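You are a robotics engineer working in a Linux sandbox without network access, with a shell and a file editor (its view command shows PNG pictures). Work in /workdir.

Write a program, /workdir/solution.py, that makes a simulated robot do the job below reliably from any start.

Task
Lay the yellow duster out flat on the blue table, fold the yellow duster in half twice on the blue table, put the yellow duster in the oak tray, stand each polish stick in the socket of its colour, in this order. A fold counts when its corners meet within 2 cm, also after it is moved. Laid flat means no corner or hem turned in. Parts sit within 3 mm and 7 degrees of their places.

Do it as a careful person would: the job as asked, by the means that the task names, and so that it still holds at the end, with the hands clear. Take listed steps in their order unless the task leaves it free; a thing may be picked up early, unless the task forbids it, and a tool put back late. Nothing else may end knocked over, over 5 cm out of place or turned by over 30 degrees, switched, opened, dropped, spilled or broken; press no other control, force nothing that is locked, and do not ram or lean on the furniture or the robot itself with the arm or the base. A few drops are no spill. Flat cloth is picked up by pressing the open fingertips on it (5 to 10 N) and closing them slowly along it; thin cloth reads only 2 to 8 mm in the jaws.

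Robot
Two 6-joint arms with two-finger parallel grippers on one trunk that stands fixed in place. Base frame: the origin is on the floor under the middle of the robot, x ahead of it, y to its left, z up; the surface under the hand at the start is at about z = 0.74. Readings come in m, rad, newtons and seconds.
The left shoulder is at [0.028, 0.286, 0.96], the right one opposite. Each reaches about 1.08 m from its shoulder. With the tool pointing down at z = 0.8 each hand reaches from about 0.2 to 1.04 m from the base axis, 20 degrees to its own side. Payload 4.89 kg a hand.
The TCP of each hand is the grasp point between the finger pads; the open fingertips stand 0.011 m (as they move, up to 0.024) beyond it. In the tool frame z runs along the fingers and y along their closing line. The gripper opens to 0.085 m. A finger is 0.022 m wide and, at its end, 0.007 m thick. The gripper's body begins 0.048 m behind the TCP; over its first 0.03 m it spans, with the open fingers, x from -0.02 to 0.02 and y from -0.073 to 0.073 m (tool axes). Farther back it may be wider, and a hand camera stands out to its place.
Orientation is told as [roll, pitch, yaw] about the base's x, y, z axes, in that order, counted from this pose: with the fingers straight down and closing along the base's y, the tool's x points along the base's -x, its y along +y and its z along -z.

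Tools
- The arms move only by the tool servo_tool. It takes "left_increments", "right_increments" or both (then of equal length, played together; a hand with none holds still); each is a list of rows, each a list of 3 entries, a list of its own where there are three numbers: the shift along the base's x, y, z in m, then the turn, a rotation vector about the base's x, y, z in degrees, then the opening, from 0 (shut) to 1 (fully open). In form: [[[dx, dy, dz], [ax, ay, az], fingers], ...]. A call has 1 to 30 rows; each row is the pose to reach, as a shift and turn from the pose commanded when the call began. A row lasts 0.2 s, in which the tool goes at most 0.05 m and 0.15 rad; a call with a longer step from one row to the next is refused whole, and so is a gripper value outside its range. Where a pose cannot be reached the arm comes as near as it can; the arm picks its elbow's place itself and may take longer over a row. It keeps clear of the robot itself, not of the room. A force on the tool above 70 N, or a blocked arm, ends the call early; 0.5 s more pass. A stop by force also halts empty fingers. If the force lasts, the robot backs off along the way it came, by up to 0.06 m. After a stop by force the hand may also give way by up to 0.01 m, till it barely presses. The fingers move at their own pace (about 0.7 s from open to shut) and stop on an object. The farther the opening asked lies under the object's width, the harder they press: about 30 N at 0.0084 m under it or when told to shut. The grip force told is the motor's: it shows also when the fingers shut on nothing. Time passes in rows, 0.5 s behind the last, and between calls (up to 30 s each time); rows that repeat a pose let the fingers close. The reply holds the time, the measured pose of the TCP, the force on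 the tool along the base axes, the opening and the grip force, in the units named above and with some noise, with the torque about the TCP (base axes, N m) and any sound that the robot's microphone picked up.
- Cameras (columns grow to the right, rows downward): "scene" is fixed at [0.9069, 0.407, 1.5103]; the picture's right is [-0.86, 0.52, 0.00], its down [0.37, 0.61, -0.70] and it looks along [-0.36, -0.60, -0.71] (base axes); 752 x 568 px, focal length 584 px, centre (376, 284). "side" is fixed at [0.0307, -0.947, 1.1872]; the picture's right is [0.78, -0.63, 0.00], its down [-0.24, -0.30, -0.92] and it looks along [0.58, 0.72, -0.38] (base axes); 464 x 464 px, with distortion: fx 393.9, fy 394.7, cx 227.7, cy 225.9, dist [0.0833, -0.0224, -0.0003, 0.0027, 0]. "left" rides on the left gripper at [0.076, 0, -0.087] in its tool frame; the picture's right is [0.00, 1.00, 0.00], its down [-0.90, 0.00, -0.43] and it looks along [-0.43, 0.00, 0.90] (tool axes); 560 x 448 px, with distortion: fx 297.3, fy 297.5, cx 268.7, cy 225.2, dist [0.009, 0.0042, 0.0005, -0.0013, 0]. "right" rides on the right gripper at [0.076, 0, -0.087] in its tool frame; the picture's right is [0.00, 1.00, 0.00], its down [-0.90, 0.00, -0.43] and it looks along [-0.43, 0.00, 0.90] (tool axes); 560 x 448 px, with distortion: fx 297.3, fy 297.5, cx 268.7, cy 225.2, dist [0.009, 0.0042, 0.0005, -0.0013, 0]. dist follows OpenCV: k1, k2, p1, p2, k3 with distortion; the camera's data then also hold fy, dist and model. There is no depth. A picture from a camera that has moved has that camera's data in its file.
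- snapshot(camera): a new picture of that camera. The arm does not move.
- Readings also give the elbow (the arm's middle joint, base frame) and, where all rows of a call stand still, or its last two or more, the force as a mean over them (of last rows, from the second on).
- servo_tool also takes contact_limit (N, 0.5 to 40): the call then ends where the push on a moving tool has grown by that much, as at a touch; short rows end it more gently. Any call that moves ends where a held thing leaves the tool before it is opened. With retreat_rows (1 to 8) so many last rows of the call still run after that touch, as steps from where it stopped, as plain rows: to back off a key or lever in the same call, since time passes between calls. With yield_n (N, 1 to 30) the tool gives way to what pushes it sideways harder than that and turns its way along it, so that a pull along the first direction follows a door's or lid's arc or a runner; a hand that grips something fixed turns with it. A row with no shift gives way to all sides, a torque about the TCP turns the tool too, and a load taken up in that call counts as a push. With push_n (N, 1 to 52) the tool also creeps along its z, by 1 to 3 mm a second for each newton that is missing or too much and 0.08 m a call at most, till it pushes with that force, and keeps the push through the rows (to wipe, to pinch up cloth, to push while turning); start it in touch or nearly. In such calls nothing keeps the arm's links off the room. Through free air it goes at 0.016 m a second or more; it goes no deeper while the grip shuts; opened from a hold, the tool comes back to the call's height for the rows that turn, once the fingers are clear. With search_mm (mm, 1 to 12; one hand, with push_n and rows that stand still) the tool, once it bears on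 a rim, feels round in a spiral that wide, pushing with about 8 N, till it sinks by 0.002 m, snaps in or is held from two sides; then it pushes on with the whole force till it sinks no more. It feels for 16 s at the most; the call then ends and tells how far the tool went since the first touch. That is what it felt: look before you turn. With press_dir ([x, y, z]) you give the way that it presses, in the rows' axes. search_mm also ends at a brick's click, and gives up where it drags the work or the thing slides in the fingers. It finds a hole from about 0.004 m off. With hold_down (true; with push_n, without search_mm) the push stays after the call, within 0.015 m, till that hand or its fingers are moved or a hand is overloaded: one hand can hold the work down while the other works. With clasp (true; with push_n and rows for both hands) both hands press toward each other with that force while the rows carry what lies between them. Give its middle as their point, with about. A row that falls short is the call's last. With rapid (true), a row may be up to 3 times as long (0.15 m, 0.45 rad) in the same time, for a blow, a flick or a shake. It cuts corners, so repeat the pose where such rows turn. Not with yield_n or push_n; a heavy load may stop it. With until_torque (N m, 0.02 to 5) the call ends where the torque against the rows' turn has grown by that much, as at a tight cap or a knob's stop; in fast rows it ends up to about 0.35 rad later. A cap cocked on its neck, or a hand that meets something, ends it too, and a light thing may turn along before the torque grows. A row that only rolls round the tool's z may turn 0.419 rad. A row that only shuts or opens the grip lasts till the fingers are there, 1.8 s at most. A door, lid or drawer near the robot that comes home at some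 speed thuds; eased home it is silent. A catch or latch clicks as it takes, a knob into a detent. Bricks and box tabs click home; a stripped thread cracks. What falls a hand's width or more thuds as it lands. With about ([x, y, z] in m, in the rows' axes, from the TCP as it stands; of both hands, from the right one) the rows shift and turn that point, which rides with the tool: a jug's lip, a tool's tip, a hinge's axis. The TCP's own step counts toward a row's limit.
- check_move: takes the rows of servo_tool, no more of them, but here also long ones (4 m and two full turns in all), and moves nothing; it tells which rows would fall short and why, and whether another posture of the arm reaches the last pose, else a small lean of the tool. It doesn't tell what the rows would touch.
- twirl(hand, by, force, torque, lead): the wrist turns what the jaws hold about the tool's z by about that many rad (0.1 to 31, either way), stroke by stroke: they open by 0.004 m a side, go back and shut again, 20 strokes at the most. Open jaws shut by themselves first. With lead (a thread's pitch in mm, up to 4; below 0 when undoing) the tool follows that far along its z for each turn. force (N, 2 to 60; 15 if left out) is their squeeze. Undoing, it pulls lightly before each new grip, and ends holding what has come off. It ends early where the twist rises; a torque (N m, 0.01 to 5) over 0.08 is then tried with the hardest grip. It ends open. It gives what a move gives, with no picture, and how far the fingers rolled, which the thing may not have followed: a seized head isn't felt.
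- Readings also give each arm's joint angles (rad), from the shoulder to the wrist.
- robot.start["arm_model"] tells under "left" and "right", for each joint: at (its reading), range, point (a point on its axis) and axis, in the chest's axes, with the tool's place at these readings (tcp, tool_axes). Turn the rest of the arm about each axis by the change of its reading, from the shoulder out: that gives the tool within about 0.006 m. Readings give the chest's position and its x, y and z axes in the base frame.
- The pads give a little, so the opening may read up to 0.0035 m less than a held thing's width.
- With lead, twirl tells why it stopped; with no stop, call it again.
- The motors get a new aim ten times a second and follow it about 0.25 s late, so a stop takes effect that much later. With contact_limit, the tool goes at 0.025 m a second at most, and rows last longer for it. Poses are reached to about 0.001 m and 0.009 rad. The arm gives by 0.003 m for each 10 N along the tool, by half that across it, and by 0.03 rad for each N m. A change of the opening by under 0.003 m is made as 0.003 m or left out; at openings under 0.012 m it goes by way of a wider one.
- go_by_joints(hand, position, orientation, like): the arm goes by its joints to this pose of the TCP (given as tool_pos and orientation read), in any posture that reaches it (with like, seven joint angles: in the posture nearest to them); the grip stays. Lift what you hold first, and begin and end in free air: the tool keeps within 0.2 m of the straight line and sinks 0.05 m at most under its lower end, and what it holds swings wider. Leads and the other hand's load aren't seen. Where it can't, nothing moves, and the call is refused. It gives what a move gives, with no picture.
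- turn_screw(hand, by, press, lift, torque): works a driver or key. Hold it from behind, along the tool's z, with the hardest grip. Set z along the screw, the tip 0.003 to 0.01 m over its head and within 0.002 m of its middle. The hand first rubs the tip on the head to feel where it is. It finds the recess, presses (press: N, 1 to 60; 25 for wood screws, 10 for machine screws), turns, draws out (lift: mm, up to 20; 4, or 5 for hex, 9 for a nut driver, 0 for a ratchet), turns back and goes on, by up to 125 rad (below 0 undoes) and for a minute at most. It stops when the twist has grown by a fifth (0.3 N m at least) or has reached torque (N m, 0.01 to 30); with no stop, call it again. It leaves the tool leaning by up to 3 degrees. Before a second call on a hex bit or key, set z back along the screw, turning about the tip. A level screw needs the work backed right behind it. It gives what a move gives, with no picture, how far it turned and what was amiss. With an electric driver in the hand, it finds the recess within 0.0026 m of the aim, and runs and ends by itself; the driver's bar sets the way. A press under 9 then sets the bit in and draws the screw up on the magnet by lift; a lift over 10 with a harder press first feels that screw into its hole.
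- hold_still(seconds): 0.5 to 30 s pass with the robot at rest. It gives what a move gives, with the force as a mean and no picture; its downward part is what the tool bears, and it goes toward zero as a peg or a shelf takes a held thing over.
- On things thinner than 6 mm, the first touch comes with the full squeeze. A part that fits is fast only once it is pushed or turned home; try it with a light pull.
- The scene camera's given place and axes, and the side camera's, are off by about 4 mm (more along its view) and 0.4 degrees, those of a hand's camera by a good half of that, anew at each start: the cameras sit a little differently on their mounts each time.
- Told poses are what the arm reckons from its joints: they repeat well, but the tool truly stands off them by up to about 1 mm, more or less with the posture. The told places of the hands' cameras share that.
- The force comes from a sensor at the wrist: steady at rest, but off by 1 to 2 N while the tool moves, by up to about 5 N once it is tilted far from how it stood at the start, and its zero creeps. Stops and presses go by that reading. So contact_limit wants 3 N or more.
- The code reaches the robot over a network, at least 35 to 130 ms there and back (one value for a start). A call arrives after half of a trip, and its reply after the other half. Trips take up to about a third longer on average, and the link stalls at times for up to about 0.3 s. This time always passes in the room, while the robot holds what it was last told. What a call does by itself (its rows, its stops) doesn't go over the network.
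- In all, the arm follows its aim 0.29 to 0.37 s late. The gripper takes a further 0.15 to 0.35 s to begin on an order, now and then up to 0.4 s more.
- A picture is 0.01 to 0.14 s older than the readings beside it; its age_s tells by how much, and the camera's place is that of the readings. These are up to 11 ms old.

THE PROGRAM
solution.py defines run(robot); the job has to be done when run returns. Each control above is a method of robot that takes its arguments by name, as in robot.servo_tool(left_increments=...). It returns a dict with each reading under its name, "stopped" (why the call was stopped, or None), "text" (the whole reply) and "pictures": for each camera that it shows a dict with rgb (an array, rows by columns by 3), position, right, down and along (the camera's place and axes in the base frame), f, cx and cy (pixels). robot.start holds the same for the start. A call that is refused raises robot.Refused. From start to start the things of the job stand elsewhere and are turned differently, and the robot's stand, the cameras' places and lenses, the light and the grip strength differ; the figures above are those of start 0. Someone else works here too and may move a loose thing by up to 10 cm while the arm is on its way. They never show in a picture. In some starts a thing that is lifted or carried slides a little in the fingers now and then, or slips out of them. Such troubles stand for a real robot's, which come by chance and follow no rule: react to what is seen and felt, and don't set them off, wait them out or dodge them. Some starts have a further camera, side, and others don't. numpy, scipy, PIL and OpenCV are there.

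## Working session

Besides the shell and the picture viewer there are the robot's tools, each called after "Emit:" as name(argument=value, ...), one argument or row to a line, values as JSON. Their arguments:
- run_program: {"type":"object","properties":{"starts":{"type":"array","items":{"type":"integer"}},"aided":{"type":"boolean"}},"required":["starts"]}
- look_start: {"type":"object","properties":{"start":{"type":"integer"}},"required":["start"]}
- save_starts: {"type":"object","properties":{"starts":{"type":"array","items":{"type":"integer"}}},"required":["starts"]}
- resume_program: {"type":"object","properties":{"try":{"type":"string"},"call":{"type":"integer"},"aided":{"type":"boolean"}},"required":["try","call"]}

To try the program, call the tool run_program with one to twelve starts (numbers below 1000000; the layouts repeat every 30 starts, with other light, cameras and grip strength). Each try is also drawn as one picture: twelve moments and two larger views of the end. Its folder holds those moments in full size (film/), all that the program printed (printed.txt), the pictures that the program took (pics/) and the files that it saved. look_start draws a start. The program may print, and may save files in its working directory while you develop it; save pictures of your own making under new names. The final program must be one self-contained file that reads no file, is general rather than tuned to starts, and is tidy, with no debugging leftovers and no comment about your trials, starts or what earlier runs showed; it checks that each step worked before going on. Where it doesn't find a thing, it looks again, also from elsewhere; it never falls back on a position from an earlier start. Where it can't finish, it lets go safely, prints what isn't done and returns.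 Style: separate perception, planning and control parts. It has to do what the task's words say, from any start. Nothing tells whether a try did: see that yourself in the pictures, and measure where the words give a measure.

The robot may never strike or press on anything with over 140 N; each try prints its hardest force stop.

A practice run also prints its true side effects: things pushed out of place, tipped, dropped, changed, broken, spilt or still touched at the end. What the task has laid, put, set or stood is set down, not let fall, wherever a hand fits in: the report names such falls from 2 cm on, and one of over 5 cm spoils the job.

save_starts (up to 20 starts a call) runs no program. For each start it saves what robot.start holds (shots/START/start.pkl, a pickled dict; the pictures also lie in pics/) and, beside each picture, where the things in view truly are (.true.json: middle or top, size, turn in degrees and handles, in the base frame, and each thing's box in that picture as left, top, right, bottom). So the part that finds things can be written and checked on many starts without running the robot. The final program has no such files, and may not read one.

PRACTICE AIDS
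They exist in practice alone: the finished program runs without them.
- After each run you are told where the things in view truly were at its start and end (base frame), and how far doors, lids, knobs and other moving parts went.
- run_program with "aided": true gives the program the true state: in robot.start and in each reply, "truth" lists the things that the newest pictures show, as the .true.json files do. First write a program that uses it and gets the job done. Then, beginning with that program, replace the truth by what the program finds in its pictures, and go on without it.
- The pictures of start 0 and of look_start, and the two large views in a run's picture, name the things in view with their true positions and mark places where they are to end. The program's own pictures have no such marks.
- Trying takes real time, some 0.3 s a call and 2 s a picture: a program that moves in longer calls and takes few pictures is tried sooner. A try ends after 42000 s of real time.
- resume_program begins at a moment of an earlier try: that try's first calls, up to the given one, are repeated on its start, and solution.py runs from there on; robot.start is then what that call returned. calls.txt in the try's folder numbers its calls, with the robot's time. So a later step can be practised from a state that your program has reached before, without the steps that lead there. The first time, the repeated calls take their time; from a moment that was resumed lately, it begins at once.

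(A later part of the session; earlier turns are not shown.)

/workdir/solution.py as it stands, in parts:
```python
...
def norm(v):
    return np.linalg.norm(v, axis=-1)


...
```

```bash
cd /workdir && cmp solution.py solution_v18.py && echo same && python3 -m py_compile solution.py && echo compiles; grep -nE "^(import|from) " solution.py; grep -nE "truth|imwrite|imread|pickle|json|[^._a-z]open\(|TODO|debug|time\.sleep" solution.py; grep -n "print(" solution.py
```

```text
same
compiles
7:from collections import namedtuple
8:from itertools import permutations, product
10:import cv2
11:import numpy as np
12:from scipy.optimize import minimize
13:from scipy.spatial.transform import Rotation
644:    def open(self, opening):
1471:            print("The duster slipped out of a hand.")
1664:            print("A stick slipped out of the fingers; it is looked for and taken again.")
2047:            print("The duster did not come out truly folded.")
2059:        print("Done: the duster is folded and in the tray, and the sticks stand in their sockets.")
2061:        print(f"Stopped because {trouble}: {' and '.join(undone)}.")
```

```bash
cd /workdir && cmp solution.py solution_v18.py && echo same && python3 dev/t50.py 107 && for p in "Done:" "Stopped" "stick slipped" "duster slipped" "not come out"; do echo "$p: tries $(grep -l "$p" runs/10[567]_start*/printed.txt | wc -l), times $(cat runs/10[567]_start*/printed.txt | grep -c "$p")"; done; python3 - <<'EOF'
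import numpy as np,cv2,glob
C={562:[[0.458,-0.504,0.746],[0.464,-0.499,0.751],[0.465,-0.495,0.749],[0.465,-0.494,0.747]],
563:[[0.464,-0.251,0.747],[0.461,-0.252,0.746],[0.457,-0.261,0.746],[0.462,-0.256,0.748]],
564:[[0.385,-0.299,0.748],[0.387,-0.297,0.749],[0.384,-0.304,0.75],[0.387,-0.303,0.746]],
565:[[0.451,-0.31,0.75],[0.447,-0.314,0.752],[0.444,-0.317,0.746],[0.451,-0.309,0.746]],
566:[[0.502,-0.261,0.747],[0.501,-0.268,0.746],[0.502,-0.269,0.751],[0.502,-0.261,0.749]],
567:[[0.444,-0.383,0.756],[0.447,-0.386,0.746],[0.45,-0.378,0.746],[0.446,-0.38,0.748]]}
for k,c in C.items():
    c=np.array(c); print(k,round(np.linalg.norm(c[:,None]-c,axis=-1).max()*1e3,1))
ends=[cv2.resize(cv2.imread(f)[600:,693:1226],(533,400)) for f in sorted(glob.glob('runs/107_start*/film.png'))]
ends=np.vstack([np.hstack(ends[:3]),np.hstack(ends[3:])])
s=cv2.imread('v/stages_107.jpg')
cv2.imwrite('v/check_107.jpg',np.vstack([s[:,:1599],ends]))
EOF
```

```text
same
Done:: tries 30, times 30
Stopped: tries 0, times 0
stick slipped: tries 5, times 8
duster slipped: tries 1, times 1
not come out: tries 8, times 13
562 12.2
563 12.2
564 7.7
565 10.7
566 8.9
567 12.7
```

View /workdir/v/check_107.jpg

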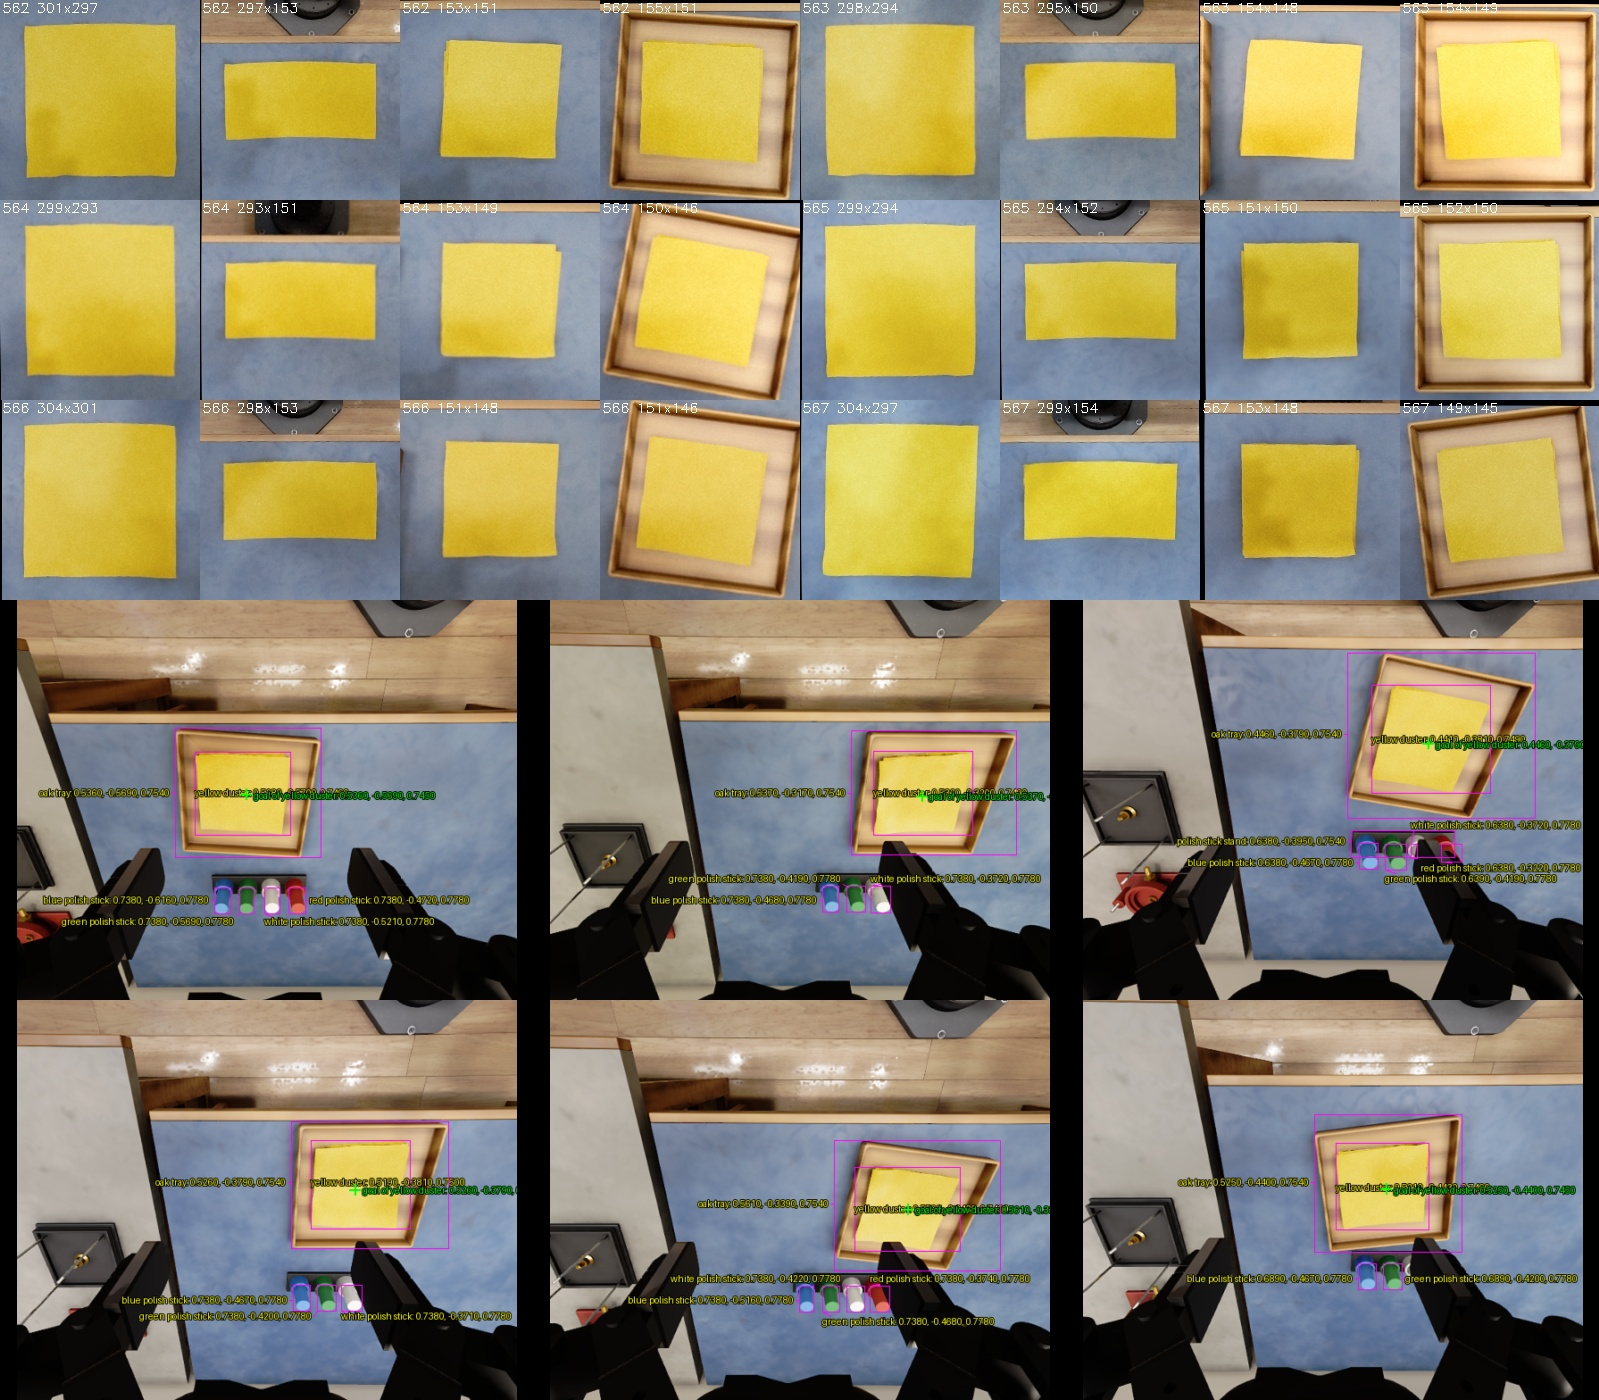

